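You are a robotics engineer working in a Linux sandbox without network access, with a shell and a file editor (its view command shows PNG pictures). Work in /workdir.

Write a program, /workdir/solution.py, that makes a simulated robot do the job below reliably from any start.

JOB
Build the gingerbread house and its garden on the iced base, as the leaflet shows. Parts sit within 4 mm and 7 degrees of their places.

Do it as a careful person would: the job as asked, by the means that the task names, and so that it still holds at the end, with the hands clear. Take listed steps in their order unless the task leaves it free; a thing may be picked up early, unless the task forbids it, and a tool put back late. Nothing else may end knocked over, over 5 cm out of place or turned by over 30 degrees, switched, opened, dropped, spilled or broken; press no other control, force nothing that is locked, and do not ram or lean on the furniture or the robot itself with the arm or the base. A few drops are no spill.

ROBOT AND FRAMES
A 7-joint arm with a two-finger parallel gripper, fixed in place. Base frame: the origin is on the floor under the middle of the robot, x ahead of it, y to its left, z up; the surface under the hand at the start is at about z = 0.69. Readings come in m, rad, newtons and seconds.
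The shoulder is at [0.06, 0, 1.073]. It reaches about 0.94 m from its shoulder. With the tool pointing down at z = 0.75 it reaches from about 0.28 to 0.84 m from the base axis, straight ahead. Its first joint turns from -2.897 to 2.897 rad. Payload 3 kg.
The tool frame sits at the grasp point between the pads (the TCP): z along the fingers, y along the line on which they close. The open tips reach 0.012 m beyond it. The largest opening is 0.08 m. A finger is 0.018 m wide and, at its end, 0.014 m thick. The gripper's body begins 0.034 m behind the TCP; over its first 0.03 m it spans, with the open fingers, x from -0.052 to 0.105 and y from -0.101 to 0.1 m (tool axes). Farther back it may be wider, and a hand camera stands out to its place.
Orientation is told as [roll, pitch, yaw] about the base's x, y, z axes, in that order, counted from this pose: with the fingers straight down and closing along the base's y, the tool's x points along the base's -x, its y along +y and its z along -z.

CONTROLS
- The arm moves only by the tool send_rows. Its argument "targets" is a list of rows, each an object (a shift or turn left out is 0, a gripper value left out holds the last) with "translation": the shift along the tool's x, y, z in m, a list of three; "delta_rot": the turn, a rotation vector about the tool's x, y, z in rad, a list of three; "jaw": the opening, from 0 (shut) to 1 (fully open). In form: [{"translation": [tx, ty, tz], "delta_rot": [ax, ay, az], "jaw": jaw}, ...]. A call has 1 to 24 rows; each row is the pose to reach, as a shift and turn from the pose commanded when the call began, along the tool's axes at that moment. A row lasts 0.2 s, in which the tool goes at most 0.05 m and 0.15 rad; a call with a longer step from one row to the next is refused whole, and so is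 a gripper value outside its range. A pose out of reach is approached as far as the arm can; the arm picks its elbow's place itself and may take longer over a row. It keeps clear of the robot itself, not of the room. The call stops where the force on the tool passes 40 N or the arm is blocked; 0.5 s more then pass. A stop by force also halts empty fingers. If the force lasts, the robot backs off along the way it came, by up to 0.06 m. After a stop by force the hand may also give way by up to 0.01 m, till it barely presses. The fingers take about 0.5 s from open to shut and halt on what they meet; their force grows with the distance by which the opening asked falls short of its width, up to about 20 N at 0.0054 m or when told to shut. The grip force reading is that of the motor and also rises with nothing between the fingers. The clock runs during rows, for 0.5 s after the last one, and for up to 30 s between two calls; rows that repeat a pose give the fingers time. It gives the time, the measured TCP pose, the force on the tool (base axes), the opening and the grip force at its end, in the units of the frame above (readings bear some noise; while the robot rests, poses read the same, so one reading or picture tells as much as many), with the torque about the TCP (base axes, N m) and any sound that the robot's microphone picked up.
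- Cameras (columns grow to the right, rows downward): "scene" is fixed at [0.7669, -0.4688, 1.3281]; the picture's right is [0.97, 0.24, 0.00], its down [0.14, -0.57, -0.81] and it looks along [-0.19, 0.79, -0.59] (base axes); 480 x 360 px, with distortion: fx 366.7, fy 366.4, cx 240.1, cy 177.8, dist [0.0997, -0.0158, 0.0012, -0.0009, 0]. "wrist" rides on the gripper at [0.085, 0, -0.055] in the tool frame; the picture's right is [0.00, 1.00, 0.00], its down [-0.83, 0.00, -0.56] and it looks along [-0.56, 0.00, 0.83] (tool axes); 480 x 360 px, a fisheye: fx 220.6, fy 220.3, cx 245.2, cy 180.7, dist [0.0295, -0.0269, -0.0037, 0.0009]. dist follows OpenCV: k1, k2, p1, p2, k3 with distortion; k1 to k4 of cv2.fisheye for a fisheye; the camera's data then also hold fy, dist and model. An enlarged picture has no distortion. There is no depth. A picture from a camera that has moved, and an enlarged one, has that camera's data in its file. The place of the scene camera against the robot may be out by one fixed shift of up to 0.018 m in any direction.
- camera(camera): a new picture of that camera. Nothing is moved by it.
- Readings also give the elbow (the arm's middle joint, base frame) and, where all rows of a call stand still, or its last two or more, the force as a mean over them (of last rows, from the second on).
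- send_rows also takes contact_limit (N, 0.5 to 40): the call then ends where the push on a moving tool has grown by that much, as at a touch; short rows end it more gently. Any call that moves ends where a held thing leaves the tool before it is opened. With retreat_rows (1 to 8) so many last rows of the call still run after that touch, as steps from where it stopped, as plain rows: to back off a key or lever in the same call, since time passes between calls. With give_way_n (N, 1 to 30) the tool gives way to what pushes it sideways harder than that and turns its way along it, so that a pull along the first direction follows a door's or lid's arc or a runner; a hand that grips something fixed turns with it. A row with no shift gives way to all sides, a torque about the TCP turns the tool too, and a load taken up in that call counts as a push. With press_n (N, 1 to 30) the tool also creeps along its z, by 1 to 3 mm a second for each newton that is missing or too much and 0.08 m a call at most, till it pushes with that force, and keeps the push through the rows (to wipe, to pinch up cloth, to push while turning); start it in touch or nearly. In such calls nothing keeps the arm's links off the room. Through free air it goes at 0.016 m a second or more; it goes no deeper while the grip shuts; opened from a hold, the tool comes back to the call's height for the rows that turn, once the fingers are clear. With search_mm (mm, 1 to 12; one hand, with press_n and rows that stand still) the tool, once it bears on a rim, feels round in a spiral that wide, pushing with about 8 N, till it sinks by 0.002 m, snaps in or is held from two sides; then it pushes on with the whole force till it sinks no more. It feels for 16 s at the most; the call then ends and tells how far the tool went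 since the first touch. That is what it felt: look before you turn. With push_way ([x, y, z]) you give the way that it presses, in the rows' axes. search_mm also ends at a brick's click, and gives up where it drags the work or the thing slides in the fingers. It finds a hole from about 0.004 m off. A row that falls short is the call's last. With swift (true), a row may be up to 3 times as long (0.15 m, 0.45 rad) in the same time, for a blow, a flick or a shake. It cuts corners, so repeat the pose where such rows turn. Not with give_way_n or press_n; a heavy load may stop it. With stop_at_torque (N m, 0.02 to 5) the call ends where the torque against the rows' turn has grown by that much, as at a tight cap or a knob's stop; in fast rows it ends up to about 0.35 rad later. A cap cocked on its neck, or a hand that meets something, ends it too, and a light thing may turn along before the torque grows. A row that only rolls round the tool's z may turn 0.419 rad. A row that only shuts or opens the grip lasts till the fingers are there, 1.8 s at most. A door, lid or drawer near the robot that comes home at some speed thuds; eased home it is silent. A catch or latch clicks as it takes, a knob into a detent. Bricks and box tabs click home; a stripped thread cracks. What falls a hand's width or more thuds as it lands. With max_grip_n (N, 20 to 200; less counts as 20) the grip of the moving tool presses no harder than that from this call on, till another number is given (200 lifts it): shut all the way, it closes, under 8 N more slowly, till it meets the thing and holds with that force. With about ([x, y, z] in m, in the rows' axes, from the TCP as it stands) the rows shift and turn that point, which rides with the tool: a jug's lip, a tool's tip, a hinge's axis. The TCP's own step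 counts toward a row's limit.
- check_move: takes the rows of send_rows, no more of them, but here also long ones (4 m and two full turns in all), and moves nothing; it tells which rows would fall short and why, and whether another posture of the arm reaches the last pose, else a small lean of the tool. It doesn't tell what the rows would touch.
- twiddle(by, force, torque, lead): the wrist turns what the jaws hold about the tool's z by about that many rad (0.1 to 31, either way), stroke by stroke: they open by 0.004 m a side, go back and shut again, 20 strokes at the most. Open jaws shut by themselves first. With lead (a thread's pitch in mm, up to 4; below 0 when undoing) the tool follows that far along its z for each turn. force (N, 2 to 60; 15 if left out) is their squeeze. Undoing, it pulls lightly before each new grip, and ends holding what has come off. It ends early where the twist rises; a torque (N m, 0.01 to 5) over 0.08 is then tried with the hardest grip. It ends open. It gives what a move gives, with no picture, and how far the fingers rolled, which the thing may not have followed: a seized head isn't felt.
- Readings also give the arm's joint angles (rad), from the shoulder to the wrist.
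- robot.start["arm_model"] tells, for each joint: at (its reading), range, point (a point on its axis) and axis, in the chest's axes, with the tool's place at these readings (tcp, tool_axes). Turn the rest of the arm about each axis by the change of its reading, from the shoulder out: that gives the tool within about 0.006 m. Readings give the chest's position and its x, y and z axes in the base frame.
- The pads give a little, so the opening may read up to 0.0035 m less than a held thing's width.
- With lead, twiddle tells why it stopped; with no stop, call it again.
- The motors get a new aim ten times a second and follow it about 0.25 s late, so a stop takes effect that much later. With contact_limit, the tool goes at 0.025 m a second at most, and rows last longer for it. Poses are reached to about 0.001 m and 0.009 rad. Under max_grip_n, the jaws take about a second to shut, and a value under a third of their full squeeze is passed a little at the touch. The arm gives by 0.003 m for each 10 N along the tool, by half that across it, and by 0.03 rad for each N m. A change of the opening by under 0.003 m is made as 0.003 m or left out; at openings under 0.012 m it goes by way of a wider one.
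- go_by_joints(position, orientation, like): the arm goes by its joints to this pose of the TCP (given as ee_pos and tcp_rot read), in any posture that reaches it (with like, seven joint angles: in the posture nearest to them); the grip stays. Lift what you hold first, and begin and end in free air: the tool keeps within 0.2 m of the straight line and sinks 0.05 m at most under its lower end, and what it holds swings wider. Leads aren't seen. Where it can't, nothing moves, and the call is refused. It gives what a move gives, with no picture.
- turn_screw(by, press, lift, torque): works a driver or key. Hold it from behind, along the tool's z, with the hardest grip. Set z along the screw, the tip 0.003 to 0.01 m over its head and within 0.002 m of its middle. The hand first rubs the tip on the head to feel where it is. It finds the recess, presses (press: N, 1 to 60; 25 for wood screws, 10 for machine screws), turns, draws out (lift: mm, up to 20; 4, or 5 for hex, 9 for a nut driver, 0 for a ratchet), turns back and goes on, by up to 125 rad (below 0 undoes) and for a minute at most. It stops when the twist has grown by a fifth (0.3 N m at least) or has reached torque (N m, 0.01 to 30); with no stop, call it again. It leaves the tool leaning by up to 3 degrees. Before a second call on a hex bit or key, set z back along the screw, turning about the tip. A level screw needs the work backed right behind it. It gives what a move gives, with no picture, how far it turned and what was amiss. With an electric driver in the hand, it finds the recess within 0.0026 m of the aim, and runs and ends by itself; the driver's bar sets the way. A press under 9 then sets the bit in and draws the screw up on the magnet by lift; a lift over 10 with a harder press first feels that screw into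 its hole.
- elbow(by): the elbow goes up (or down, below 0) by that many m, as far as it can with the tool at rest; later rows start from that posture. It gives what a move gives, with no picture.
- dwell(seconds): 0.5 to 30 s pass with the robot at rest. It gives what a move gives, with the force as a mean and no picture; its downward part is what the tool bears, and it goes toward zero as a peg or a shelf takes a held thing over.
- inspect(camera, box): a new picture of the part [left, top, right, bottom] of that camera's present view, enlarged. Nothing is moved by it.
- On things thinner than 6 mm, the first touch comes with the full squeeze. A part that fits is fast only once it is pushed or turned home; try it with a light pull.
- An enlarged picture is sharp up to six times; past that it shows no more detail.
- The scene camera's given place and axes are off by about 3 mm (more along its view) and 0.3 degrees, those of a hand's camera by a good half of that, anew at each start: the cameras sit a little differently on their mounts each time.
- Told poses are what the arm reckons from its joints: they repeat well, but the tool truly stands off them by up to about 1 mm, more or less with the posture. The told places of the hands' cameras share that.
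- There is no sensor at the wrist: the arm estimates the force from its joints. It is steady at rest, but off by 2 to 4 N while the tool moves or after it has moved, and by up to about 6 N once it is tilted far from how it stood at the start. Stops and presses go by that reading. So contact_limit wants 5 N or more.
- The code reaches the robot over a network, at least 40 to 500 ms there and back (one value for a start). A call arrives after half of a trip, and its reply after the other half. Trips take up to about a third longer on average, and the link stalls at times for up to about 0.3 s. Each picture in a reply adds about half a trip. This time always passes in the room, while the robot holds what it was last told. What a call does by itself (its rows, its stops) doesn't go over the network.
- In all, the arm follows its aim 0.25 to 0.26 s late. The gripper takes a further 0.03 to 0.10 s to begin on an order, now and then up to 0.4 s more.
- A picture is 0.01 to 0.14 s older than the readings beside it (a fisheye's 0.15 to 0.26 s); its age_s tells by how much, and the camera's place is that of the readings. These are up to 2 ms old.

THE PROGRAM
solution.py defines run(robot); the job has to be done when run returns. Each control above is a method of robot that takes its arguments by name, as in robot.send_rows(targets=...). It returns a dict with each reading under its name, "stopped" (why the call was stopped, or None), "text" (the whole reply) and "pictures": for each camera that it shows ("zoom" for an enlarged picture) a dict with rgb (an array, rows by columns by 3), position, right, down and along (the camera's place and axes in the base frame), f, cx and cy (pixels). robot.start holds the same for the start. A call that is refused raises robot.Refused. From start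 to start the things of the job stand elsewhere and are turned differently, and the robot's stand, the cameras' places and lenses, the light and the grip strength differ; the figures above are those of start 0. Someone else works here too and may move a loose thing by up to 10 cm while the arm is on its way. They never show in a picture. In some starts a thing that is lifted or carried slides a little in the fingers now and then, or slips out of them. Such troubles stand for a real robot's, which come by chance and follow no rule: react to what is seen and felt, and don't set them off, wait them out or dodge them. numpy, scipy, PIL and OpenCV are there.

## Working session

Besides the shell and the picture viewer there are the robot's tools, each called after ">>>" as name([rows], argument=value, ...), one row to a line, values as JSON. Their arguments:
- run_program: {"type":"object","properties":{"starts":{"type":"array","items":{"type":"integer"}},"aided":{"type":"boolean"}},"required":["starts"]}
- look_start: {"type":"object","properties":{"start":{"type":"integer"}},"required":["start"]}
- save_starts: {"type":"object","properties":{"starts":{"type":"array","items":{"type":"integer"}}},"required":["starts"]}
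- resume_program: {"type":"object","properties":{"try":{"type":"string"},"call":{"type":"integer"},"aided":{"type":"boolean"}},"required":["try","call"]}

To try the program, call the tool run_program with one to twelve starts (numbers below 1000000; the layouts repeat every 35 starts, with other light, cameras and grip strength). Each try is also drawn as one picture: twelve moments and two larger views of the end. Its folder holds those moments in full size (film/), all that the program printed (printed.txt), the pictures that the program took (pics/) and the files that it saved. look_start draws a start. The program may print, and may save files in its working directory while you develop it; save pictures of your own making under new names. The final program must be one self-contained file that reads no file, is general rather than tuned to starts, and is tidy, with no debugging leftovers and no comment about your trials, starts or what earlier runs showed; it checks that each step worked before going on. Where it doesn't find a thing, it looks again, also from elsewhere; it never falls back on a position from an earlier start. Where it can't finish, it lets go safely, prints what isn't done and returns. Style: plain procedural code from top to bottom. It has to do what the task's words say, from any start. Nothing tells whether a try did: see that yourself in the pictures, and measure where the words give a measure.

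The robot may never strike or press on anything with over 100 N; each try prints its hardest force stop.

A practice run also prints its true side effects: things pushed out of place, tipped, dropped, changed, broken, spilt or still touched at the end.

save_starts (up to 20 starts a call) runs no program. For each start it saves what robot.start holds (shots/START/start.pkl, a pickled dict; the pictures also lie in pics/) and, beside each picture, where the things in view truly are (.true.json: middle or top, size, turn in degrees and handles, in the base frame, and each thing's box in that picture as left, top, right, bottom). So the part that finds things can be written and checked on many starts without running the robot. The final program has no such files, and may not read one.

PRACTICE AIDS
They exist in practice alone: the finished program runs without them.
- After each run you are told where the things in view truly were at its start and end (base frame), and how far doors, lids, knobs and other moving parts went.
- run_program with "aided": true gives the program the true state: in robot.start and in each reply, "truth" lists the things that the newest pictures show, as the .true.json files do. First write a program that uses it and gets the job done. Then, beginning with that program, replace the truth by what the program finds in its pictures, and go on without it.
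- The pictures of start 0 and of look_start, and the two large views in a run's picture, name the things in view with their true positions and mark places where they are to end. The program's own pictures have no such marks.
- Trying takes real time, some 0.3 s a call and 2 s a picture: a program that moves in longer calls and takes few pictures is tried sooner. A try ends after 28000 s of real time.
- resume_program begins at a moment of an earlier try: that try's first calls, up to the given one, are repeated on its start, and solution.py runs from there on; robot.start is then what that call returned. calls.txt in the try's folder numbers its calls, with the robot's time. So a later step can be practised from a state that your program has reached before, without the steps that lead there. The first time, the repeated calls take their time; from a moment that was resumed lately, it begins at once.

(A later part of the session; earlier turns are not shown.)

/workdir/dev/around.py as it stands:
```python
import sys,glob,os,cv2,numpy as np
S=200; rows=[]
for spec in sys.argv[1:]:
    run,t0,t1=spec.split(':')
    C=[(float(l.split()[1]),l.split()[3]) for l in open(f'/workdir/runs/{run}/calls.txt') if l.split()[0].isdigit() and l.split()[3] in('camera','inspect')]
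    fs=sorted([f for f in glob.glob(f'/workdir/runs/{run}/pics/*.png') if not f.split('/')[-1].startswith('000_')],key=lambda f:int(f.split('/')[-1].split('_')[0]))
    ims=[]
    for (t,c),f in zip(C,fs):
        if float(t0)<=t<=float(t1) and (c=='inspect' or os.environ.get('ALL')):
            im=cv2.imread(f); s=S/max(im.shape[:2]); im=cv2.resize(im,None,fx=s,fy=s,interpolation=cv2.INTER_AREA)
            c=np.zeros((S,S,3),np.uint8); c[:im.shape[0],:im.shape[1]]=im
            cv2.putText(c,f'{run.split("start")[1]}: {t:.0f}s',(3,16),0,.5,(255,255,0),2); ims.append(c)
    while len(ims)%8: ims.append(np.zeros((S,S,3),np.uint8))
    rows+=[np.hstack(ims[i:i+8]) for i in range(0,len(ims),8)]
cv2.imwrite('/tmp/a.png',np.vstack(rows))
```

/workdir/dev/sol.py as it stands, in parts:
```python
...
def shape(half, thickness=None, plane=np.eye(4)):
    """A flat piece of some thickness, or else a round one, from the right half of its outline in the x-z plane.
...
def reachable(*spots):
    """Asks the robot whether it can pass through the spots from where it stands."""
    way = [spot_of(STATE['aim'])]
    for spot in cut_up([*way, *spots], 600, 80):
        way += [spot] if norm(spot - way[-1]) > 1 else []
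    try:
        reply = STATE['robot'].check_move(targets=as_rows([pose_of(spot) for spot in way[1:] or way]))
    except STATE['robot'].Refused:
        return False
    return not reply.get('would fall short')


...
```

View /tmp/end0.png

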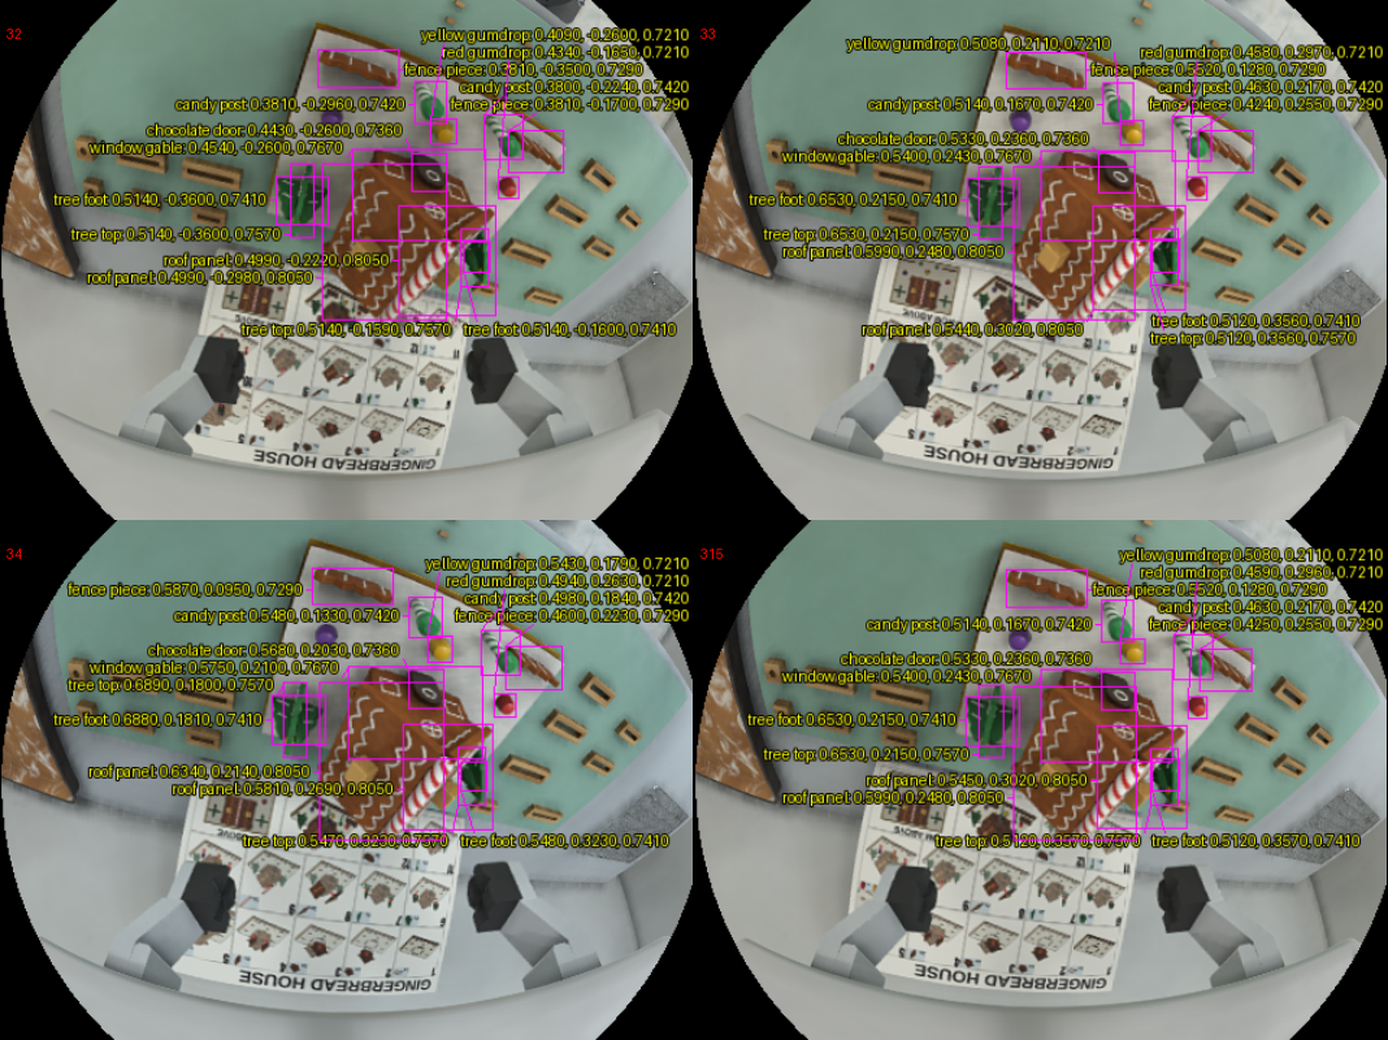

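View /tmp/end1.png

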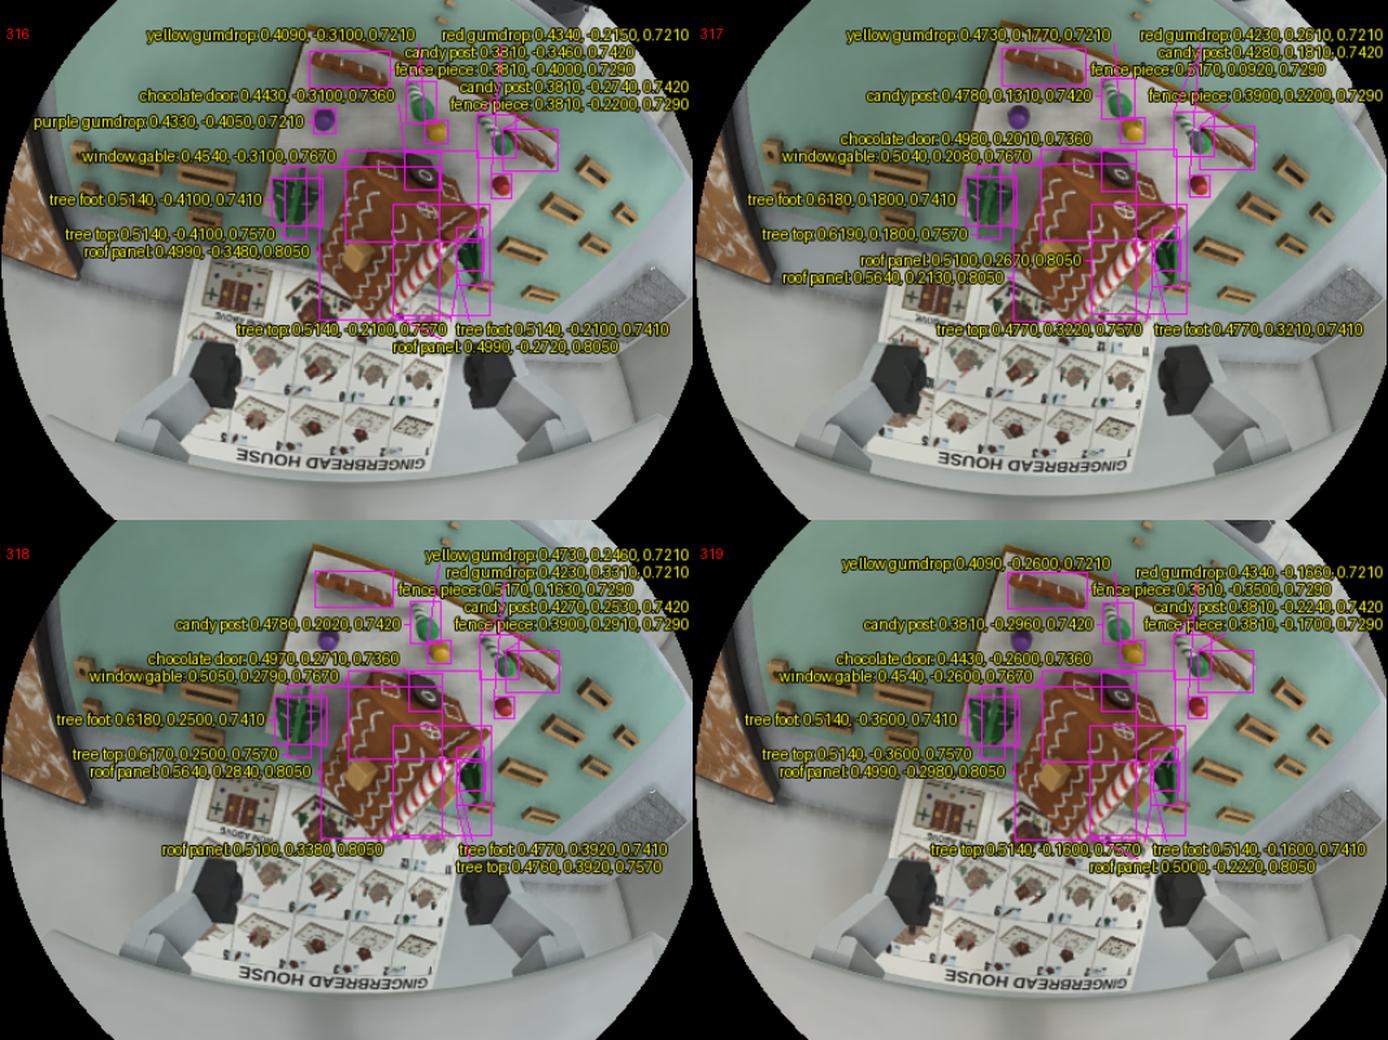

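View /tmp/end2.png

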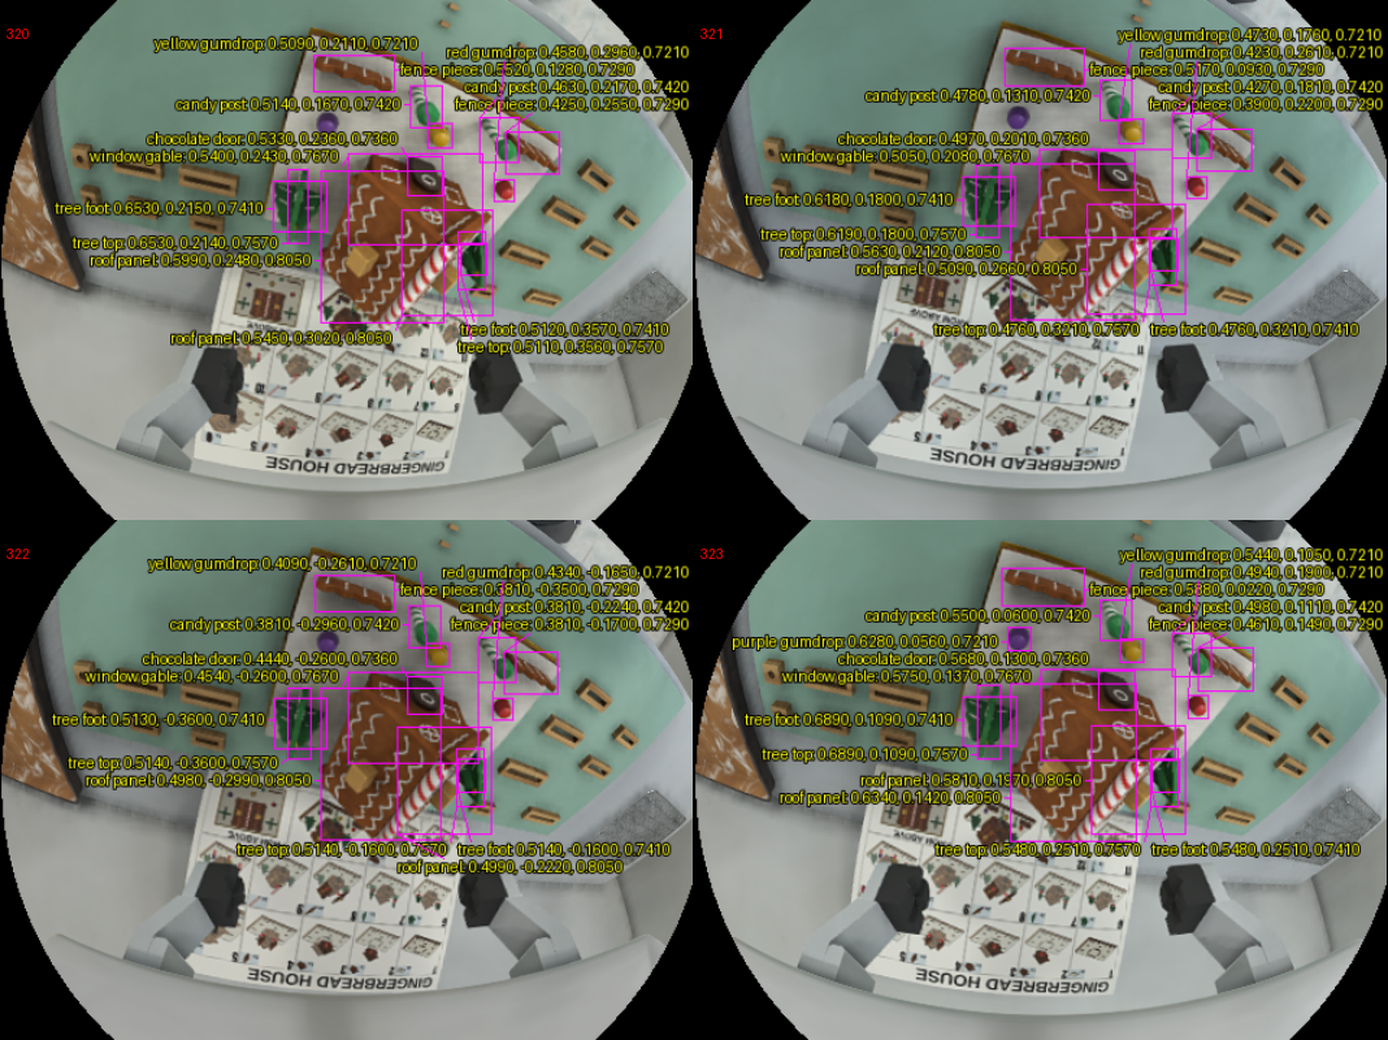

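```bash
cd /workdir && python3 dev/around.py 029_start32:625:700 029_start34:1440:1545 029_start317:220:290 029_start318:795:890 && cp /tmp/a.png /tmp/a1.png && python3 dev/around.py 029_start318:1395:1490 029_start320:1005:1090 029_start322:735:820 && cp /tmp/a.png /tmp/a2.png; for x in 32:630:656 34:1450:1487 317:222:248 318:805:838 318:1400:1436 320:1010:1040 322:740:770; do IFS=: read s a b <<<"$x"; echo "== $s: $(awk -v a=$a -v b=$b '$2>=a&&$2<=b{ $1="";$3=""; printf "%s;", $0}' runs/029_start$s/calls.txt | sed 's/send_rows/S/g; s/check_move/c/g; s/  */ /g')"; done
```

```text
== 32:  632.9 S; 633.0 inspect; 633.2 c; 635.8 S; 635.9 inspect; 645.6 S; 648.3 go_by_joints; 649.2 elbow; 650.0 elbow; 650.1 c; 655.0 S; 655.0 camera; 655.2 c;
== 34:  1450.7 S; 1451.0 inspect; 1453.9 S; 1454.9 S; 1455.9 S; 1457.7 S; 1459.6 S; 1462.5 S; 1463.9 S; 1465.7 S; 1470.1 S; 1474.1 go_by_joints; 1475.3 elbow; 1477.1 S; 1478.2 go_by_joints; 1479.3 elbow; 1480.4 elbow; 1480.8 c; 1486.3 S; 1486.6 camera;
== 317:  223.2 S; 224.0 S; 224.8 S; 225.5 S; 226.3 S; 227.9 S; 229.4 S; 233.7 S; 234.9 S; 236.5 S; 237.3 elbow; 238.5 S; 240.0 go_by_joints; 240.9 elbow; 241.8 elbow; 241.8 c; 247.0 S; 247.1 camera; 247.2 c;
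== 318:  806.2 S; 806.6 inspect; 807.2 c; 811.3 S; 811.7 inspect; 812.3 c; 815.1 S; 815.5 inspect; 826.8 S; 829.5 go_by_joints; 830.6 elbow; 831.8 elbow; 832.2 c; 837.3 S; 837.7 camera;
== 318:  1400.2 c; 1404.5 S; 1404.9 inspect; 1407.8 S; 1408.9 S; 1409.9 S; 1411.0 S; 1412.1 S; 1414.1 S; 1416.0 S; 1417.7 S; 1419.1 S; 1421.0 S; 1422.5 elbow; 1424.4 S; 1426.4 go_by_joints; 1427.6 elbow; 1428.8 elbow; 1429.1 c; 1434.6 S; 1435.0 camera; 1435.5 c;
== 320:  1011.7 S; 1011.9 inspect; 1014.6 S; 1015.5 S; 1016.4 S; 1017.3 S; 1018.1 S; 1019.9 S; 1021.5 S; 1023.9 S; 1025.2 S; 1026.8 S; 1027.8 elbow; 1029.5 S; 1031.4 go_by_joints; 1032.4 elbow; 1033.4 elbow; 1033.6 c; 1038.9 S; 1039.1 camera; 1039.4 c; 1039.6 c;
== 322:  741.2 S; 741.4 inspect; 741.8 c; 745.7 S; 746.0 inspect; 746.3 c; 749.0 S; 749.2 inspect; 758.9 S; 761.8 go_by_joints; 762.8 elbow; 763.8 elbow; 764.0 c; 769.1 S; 769.3 camera; 769.6 c;
```

View /tmp/a1.png

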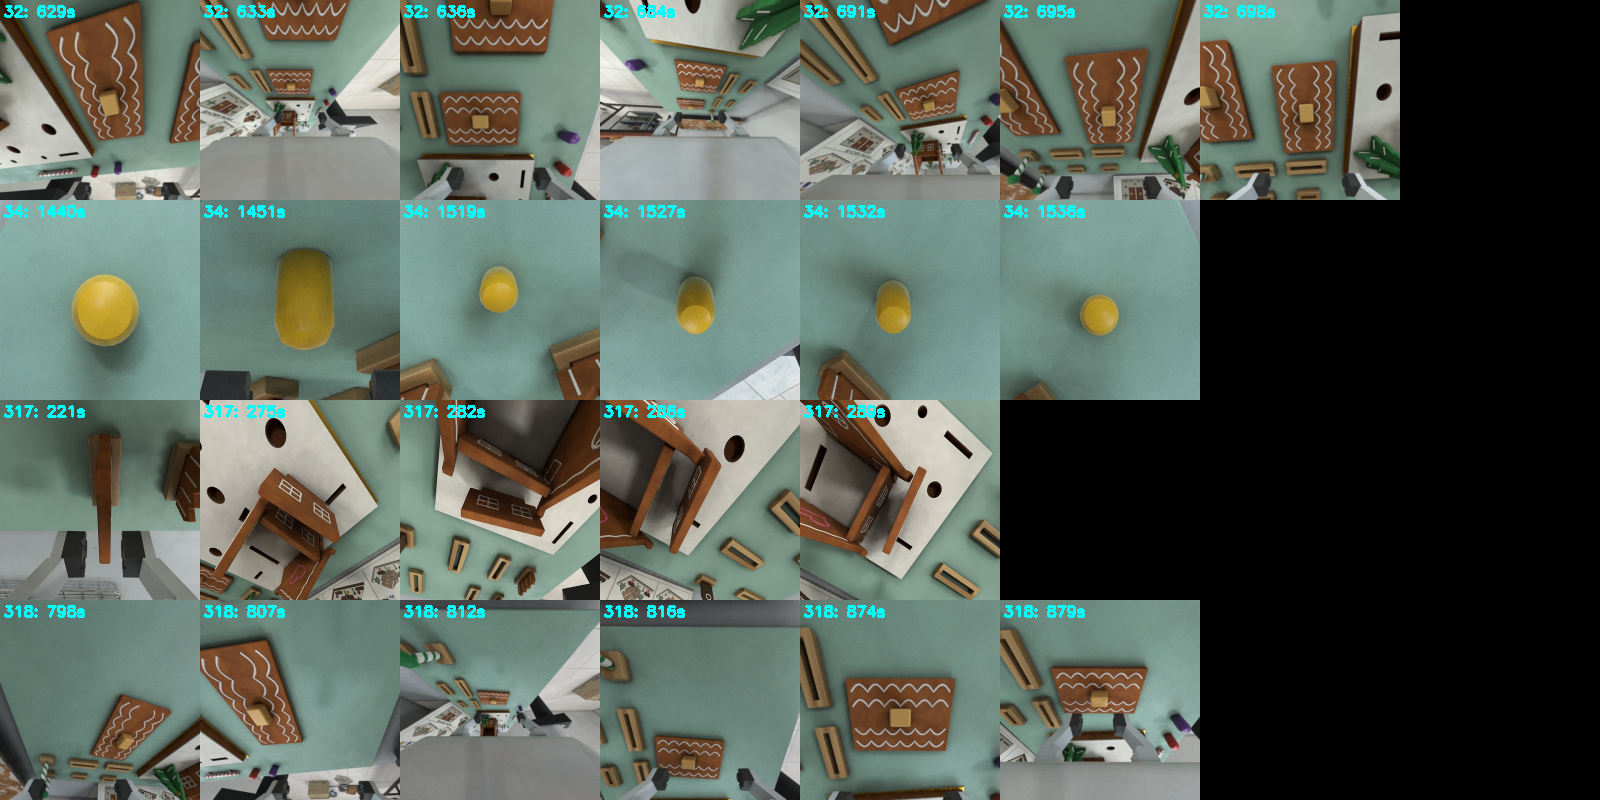

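View /tmp/a2.png

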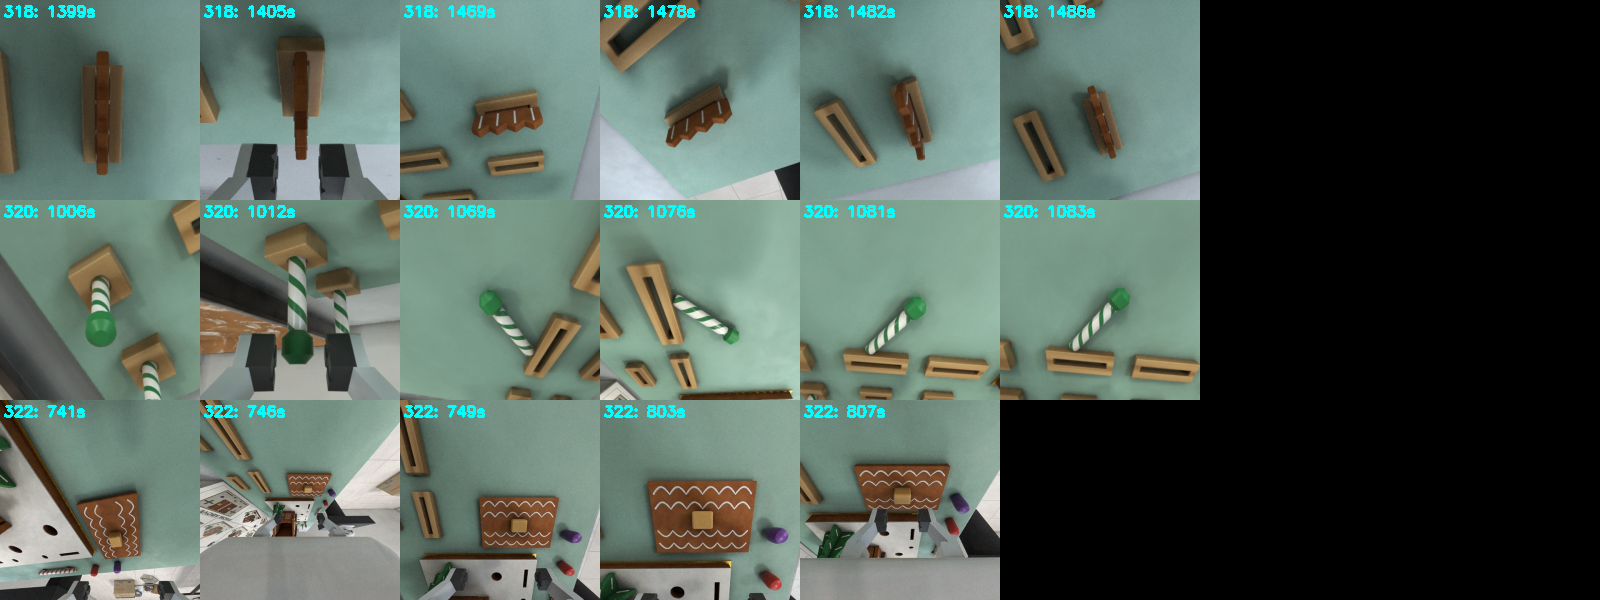

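```bash
cd /workdir && cat > /tmp/meas.py <<'E'
import numpy as np
from scipy.optimize import least_squares
# kind x y turn, true end positions as listed for run 029 (mm)
D={32:"h 544 -260 -90;g 454 -260 -90;f 381 -170 -90;t 514 -360 -90;w 499 -303 180;f 381 -350 -90;t 514 -160 -90;d 443 -260 90;T 514 -360 -180;p 381 -296 0;r 499 -222 -90;T 514 -159 -180;p 380 -224 0;r 499 -298 -90;R 434 -165 0;Y 409 -260 0",
33:"h 604 307 -45;g 540 243 -45;w 541 306 -135;f 552 128 -45;t 653 215 -45;f 424 255 -45;t 512 356 -45;d 533 236 -45;T 653 215 -135;p 514 167 0;r 544 302 -45;T 512 356 45;p 463 217 0;r 599 248 -45;R 458 297 0;Y 508 211 0",
34:"h 640 274 -46;g 575 210 -45;w 638 210 -135;f 587 95 -45;t 688 181 -45;f 460 223 -46;t 548 323 -45;d 568 203 -45;T 547 323 -135;p 498 184 0;r 634 214 -45;T 689 180 45;p 548 133 0;r 581 269 -45;R 494 263 0;Y 543 179 0",
315:"h 604 307 -45;g 540 243 -45;f 552 128 -45;t 653 215 -45;w 603 244 -135;f 425 255 -45;t 512 357 -45;d 533 236 -45;T 653 215 -135;p 514 167 0;r 545 302 -45;T 512 357 45;p 463 217 0;r 599 248 -45;R 459 296 0;Y 508 211 0",
316:"g 454 -310 -90;f 381 -220 -90;t 514 -410 -90;w 499 -354 -180;f 381 -400 -90;t 514 -210 -90;d 443 -310 90;T 514 -410 -180;p 381 -274 0;r 499 -348 -90;T 514 -210 0;p 381 -346 0;r 499 -272 -90;R 434 -215 0;Y 409 -310 0;P 433 -405 0",
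317:"h 568 272 -45;g 504 208 -45;w 568 209 -135;f 517 92 -45;t 618 180 -45;f 390 220 -45;t 477 321 -45;d 498 201 135;T 619 180 -135;p 478 131 0;r 510 267 -45;T 477 322 -135;p 428 181 0;r 564 213 -45;R 423 261 0;Y 473 177 0",
318:"h 568 342 -45;g 505 279 -45;w 506 342 -135;f 517 163 -45;t 618 250 -45;f 390 291 -45;t 477 392 -45;d 497 271 -45;T 617 250 -135;p 478 202 0;r 510 338 -45;T 476 392 -135;p 427 253 0;r 564 284 -45;R 423 331 0;Y 473 246 0",
319:"h 544 -260 -90;g 454 -260 -90;w 499 -304 180;f 381 -170 -90;t 514 -360 -90;f 381 -350 -90;t 514 -160 -90;d 443 -260 90;T 514 -360 180;p 381 -296 0;r 499 -298 -90;T 514 -160 -180;p 381 -224 0;r 500 -222 -90;R 434 -166 0;Y 409 -260 0",
320:"h 604 307 -45;g 540 243 -45;w 541 307 -135;f 552 128 -45;t 653 215 -45;f 425 255 -45;t 512 357 -45;d 533 236 -45;T 653 214 -135;p 514 167 0;r 545 302 -45;T 511 356 45;p 463 217 0;r 599 248 -45;R 458 296 0;Y 509 211 0",
321:"h 568 272 -45;g 505 208 -45;f 517 93 -45;t 618 180 -45;w 568 209 -135;f 390 220 -45;t 476 321 -45;d 497 201 135;T 619 180 -135;p 478 131 0;r 563 212 -45;T 476 321 -135;p 427 181 0;r 509 266 -45;R 423 261 0;Y 473 176 0",
322:"h 544 -260 -90;g 454 -260 -90;f 381 -170 -90;t 513 -360 -90;w 499 -304 180;f 381 -350 -90;t 514 -160 -90;d 444 -260 90;T 514 -360 -180;p 381 -296 0;r 498 -299 -90;T 514 -160 180;p 381 -224 0;r 499 -222 -90;R 434 -165 0;Y 409 -261 0",
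323:"g 575 137 -45;w 639 138 -135;f 461 149 -45;t 689 109 -45;f 588 22 -45;t 548 251 -45;d 568 130 135;T 689 109 -135;p 498 111 0;r 581 197 -45;T 548 251 45;p 550 60 0;r 634 142 -45;R 494 190 0;Y 544 105 0;P 628 56 0"}
N={'h':[(0,45)],'g':[(0,-45)],'w':[(-44,0),(44,0)],'d':[(0,-55.5)],'t':[(-100,15),(100,15)],'T':[(-100,15),(100,15)],'r':[(-38.2,0),(38.2,0)],'R':[(-95,-65)],'Y':[(0,-90)],'P':[(95,-65)],'p':[(-36,-118),(36,-118)],'f':[(-90,-118),(90,-118)]}
for s,t in D.items():
    L=[(a[0],np.array(a[1:3],float),float(a[3])) for a in map(str.split,t.split(';'))]
    def res(v):
        c,n=np.cos(np.radians(v[2])),np.sin(np.radians(v[2])); R=np.array([[c,n],[-n,c]])
        return np.array([min((R@(p-v[:2])-q for q in N[k]),key=np.linalg.norm) for k,p,_ in L])
    g=next(x for x in L if x[0]=='g'); a=np.radians(g[2])
    v=least_squares(lambda v:res(v).ravel(),[*(g[1]+45*np.array([-np.sin(a),np.cos(a)])),g[2]]).x
    ang=max(abs((y-v[2]-90*(k in 'wT')+90)%180-90) for k,_,y in L if k not in 'pRYP')
    print(s,'worst %.1f mm, %.1f deg'%(np.linalg.norm(res(v),axis=1).max(),ang))
E
python3 /tmp/meas.py; for s in 32 33 34 315 316 317 318 319 320 321 322 323; do echo "$s inspects $(grep -c inspect runs/029_start$s/calls.txt) elbows $(grep -c elbow runs/029_start$s/calls.txt)"; done
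python3 - <<'E'
import glob,cv2,numpy as np
run='029_start34'; S=100
C=[(float(l.split()[1]),l.split()[3]) for l in open(f'/workdir/runs/{run}/calls.txt') if l.split()[0].isdigit() and l.split()[3] in('camera','inspect')]
fs=sorted([f for f in glob.glob(f'/workdir/runs/{run}/pics/*.png') if not f.split('/')[-1].startswith('000_')],key=lambda f:int(f.split('/')[-1].split('_')[0]))
ims=[]
for (t,c),f in zip(C,fs):
    if t>80 and c=='inspect':
        im=cv2.imread(f); s=S/max(im.shape[:2]); im=cv2.resize(im,None,fx=s,fy=s,interpolation=cv2.INTER_AREA)
        c=np.zeros((S,S,3),np.uint8); c[:im.shape[0],:im.shape[1]]=im; cv2.putText(c,f'{t:.0f}',(2,12),0,.42,(255,255,0),1); ims.append(c)
while len(ims)%16: ims.append(np.zeros((S,S,3),np.uint8))
cv2.imwrite('/tmp/a.png',np.vstack([np.hstack(ims[i:i+16]) for i in range(0,len(ims),16)]))
E
```

```text
32 worst 0.9 mm, 0.1 deg
33 worst 1.0 mm, 0.0 deg
34 worst 1.2 mm, 0.6 deg
315 worst 0.7 mm, 0.0 deg
316 worst 0.8 mm, 0.0 deg
317 worst 1.0 mm, 0.0 deg
318 worst 0.9 mm, 0.1 deg
319 worst 1.0 mm, 0.0 deg
320 worst 1.0 mm, 0.0 deg
321 worst 1.1 mm, 0.1 deg
322 worst 1.1 mm, 0.1 deg
323 worst 1.0 mm, 0.0 deg
32 inspects 144 elbows 47
33 inspects 135 elbows 43
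34 inspects 142 elbows 49
315 inspects 148 elbows 47
316 inspects 133 elbows 42
317 inspects 138 elbows 47
318 inspects 145 elbows 51
319 inspects 133 elbows 42
320 inspects 140 elbows 48
321 inspects 133 elbows 42
322 inspects 140 elbows 46
323 inspects 135 elbows 43
```

View /tmp/a.png

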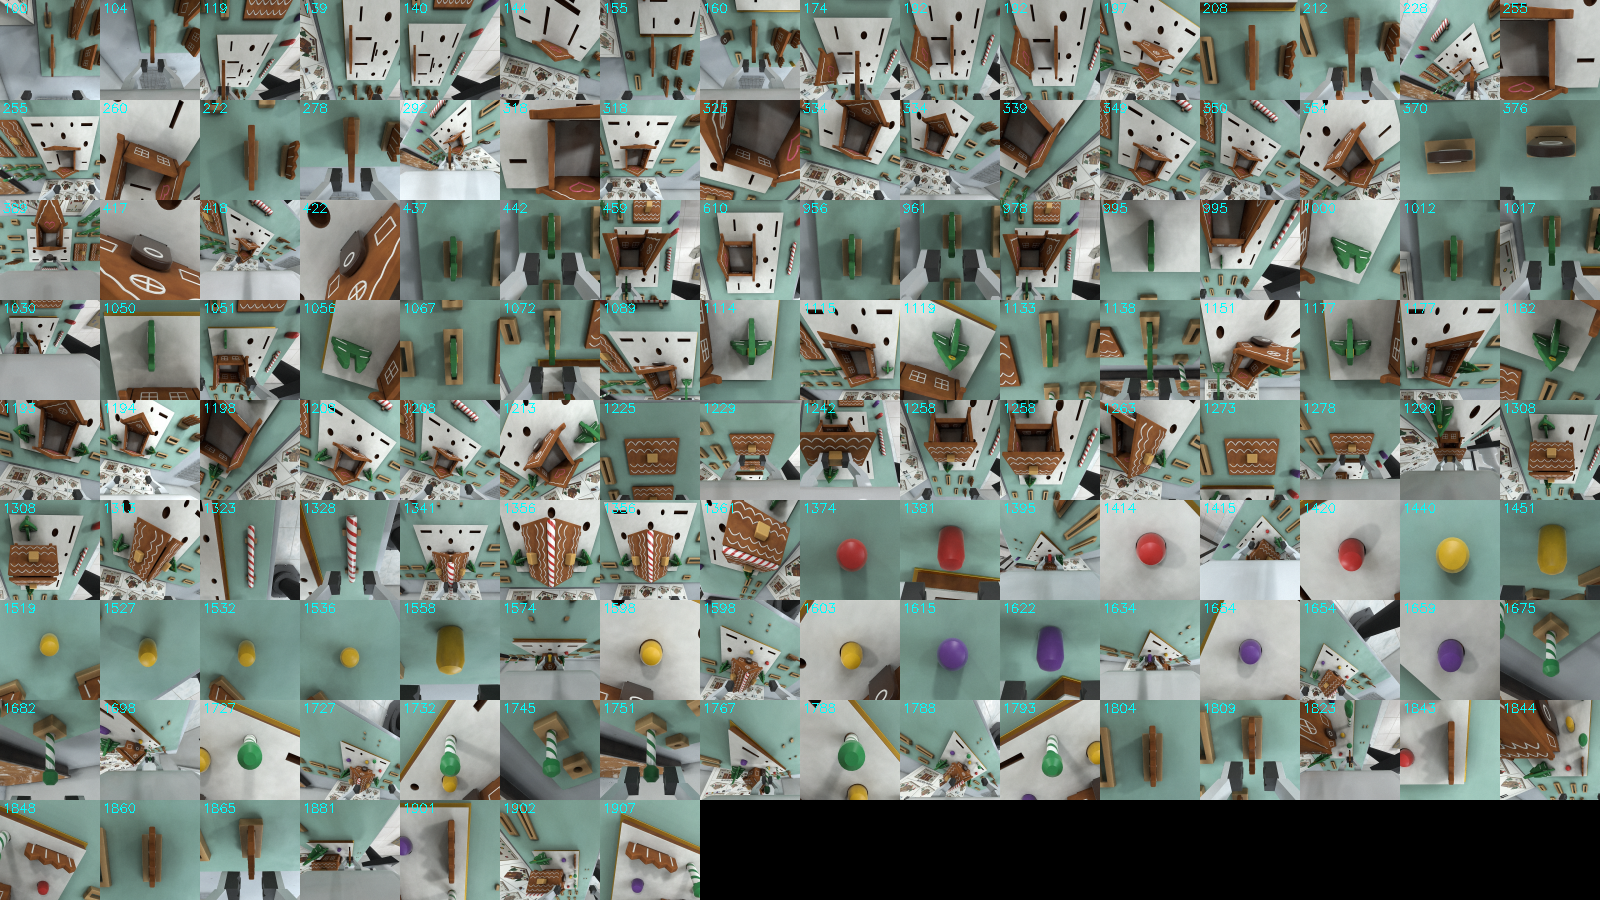

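```bash
cd /workdir && cat > /tmp/sheet.py <<'E'
import glob,cv2,numpy as np,sys
S=100; rows=[]
for spec in sys.argv[2:]:
    run,a,b=spec.split(':')
    C=[(float(l.split()[1]),l.split()[3]) for l in open(f'/workdir/runs/{run}/calls.txt') if l.split()[0].isdigit() and l.split()[3] in('camera','inspect')]
    fs=sorted([f for f in glob.glob(f'/workdir/runs/{run}/pics/*.png') if not f.split('/')[-1].startswith('000_')],key=lambda f:int(f.split('/')[-1].split('_')[0]))
    ims=[]
    for (t,c),f in zip(C,fs):
        if float(a)<t<float(b) and c=='inspect':
            im=cv2.imread(f); s=S/max(im.shape[:2]); im=cv2.resize(im,None,fx=s,fy=s,interpolation=cv2.INTER_AREA)
            c=np.zeros((S,S,3),np.uint8); c[:im.shape[0],:im.shape[1]]=im; cv2.putText(c,f'{t:.0f}',(2,12),0,.42,(255,255,0),1); ims.append(c)
    while len(ims)%16: ims.append(np.zeros((S,S,3),np.uint8))
    rows+=[np.hstack(ims[i:i+16]) for i in range(0,len(ims),16)]
cv2.imwrite(sys.argv[1],np.vstack(rows))
E
python3 /tmp/sheet.py /tmp/a.png 029_start315:65:9999; python3 /tmp/sheet.py /tmp/b.png 029_start33:65:9999 029_start323:66:9999
```

```text
(no output)
```

View /tmp/a.png

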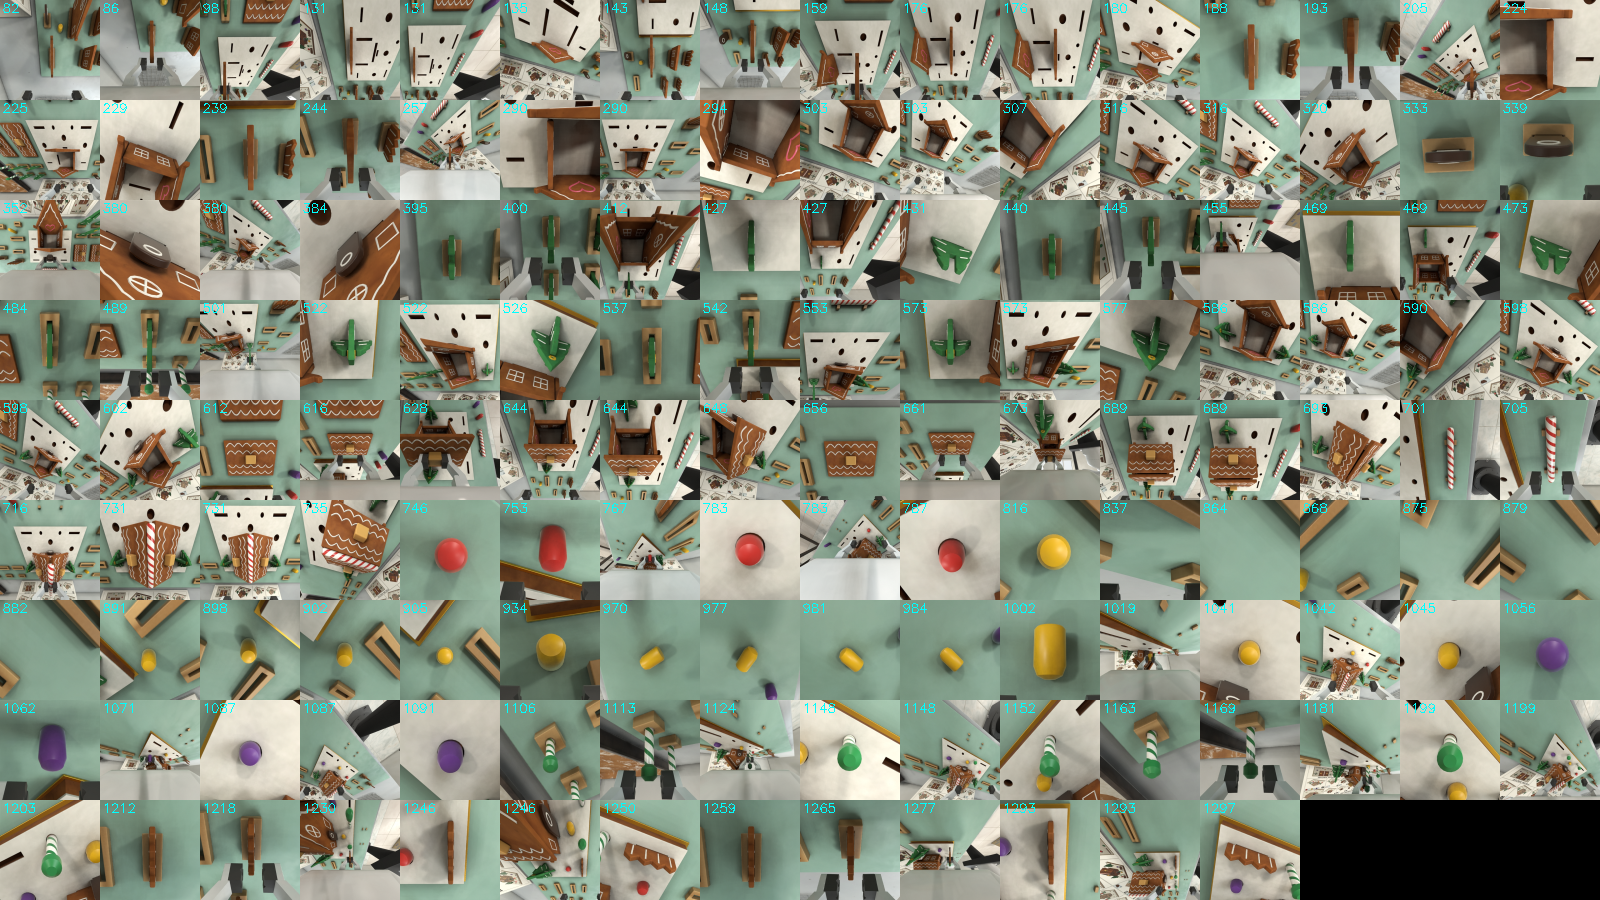

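View /tmp/b.png

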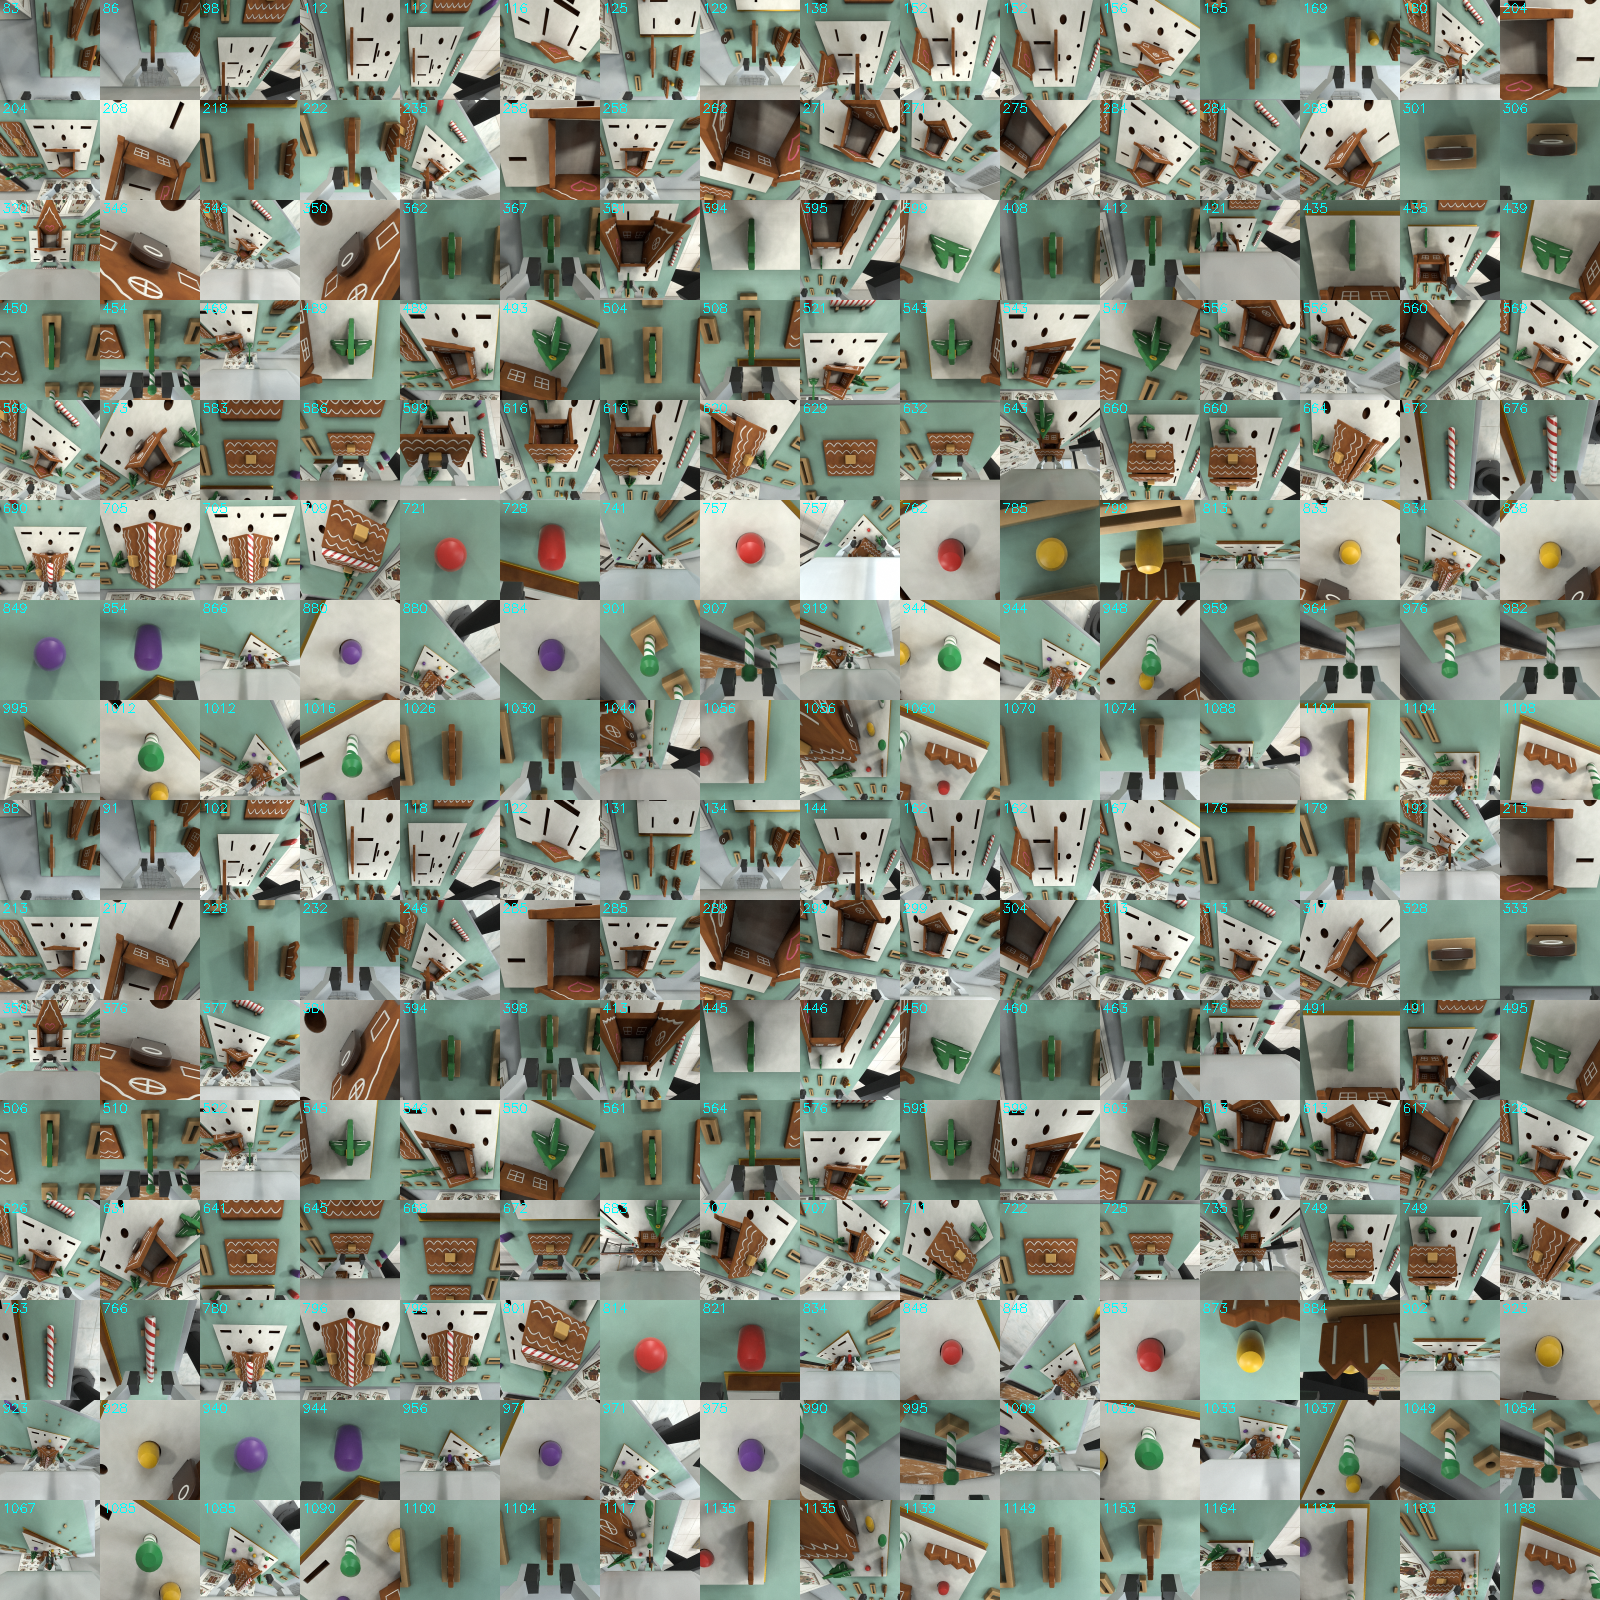

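```bash
cd /workdir && for x in 33:963:983 33:981:996 323:644:673 323:671:684; do IFS=: read s a b <<<"$x"; echo "== $s: $(awk -v a=$a -v b=$b '$2>=a&&$2<=b{ $1="";$3=""; printf "%s;", $0}' runs/029_start$s/calls.txt | sed 's/send_rows/S/g; s/check_move/c/g; s/  */ /g')"; done; cmp solution.py runs/029_start323/solution.py && echo "solution.py is the tested file"; grep -n "open(\|truth\|pickle\|imwrite\|print(" solution.py; python3 -m py_compile solution.py && echo compiles
```

```text
== 33:  964.2 S; 964.3 inspect; 966.6 S; 969.2 go_by_joints; 970.1 elbow; 972.0 c; 972.2 c; 976.1 S; 976.2 inspect; 978.1 c; 981.8 S; 981.9 inspect;
== 33:  981.8 S; 981.9 inspect; 984.4 S; 985.2 S; 986.0 S; 986.8 S; 987.6 S; 989.2 S; 990.8 S; 994.9 S; 995.0 inspect; 996.0 S;
== 323:  644.4 S; 644.6 inspect; 647.3 S; 648.2 S; 649.0 S; 649.9 S; 650.8 S; 652.3 S; 653.9 S; 655.2 S; 656.9 S; 658.9 S; 661.9 go_by_joints; 662.9 elbow; 663.5 c; 663.8 c; 668.1 S; 668.3 inspect; 669.0 c; 671.8 S; 671.9 inspect;
== 323:  671.8 S; 671.9 inspect; 674.6 S; 675.5 S; 677.0 S; 678.7 S; 683.0 S; 683.2 inspect;
solution.py is the tested file
1690:        print('The robot refused a call:', refusal)
1692:    print('Not done: ' + ', '.join(left) if left else 'The house and its garden are built.')
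compiles
```

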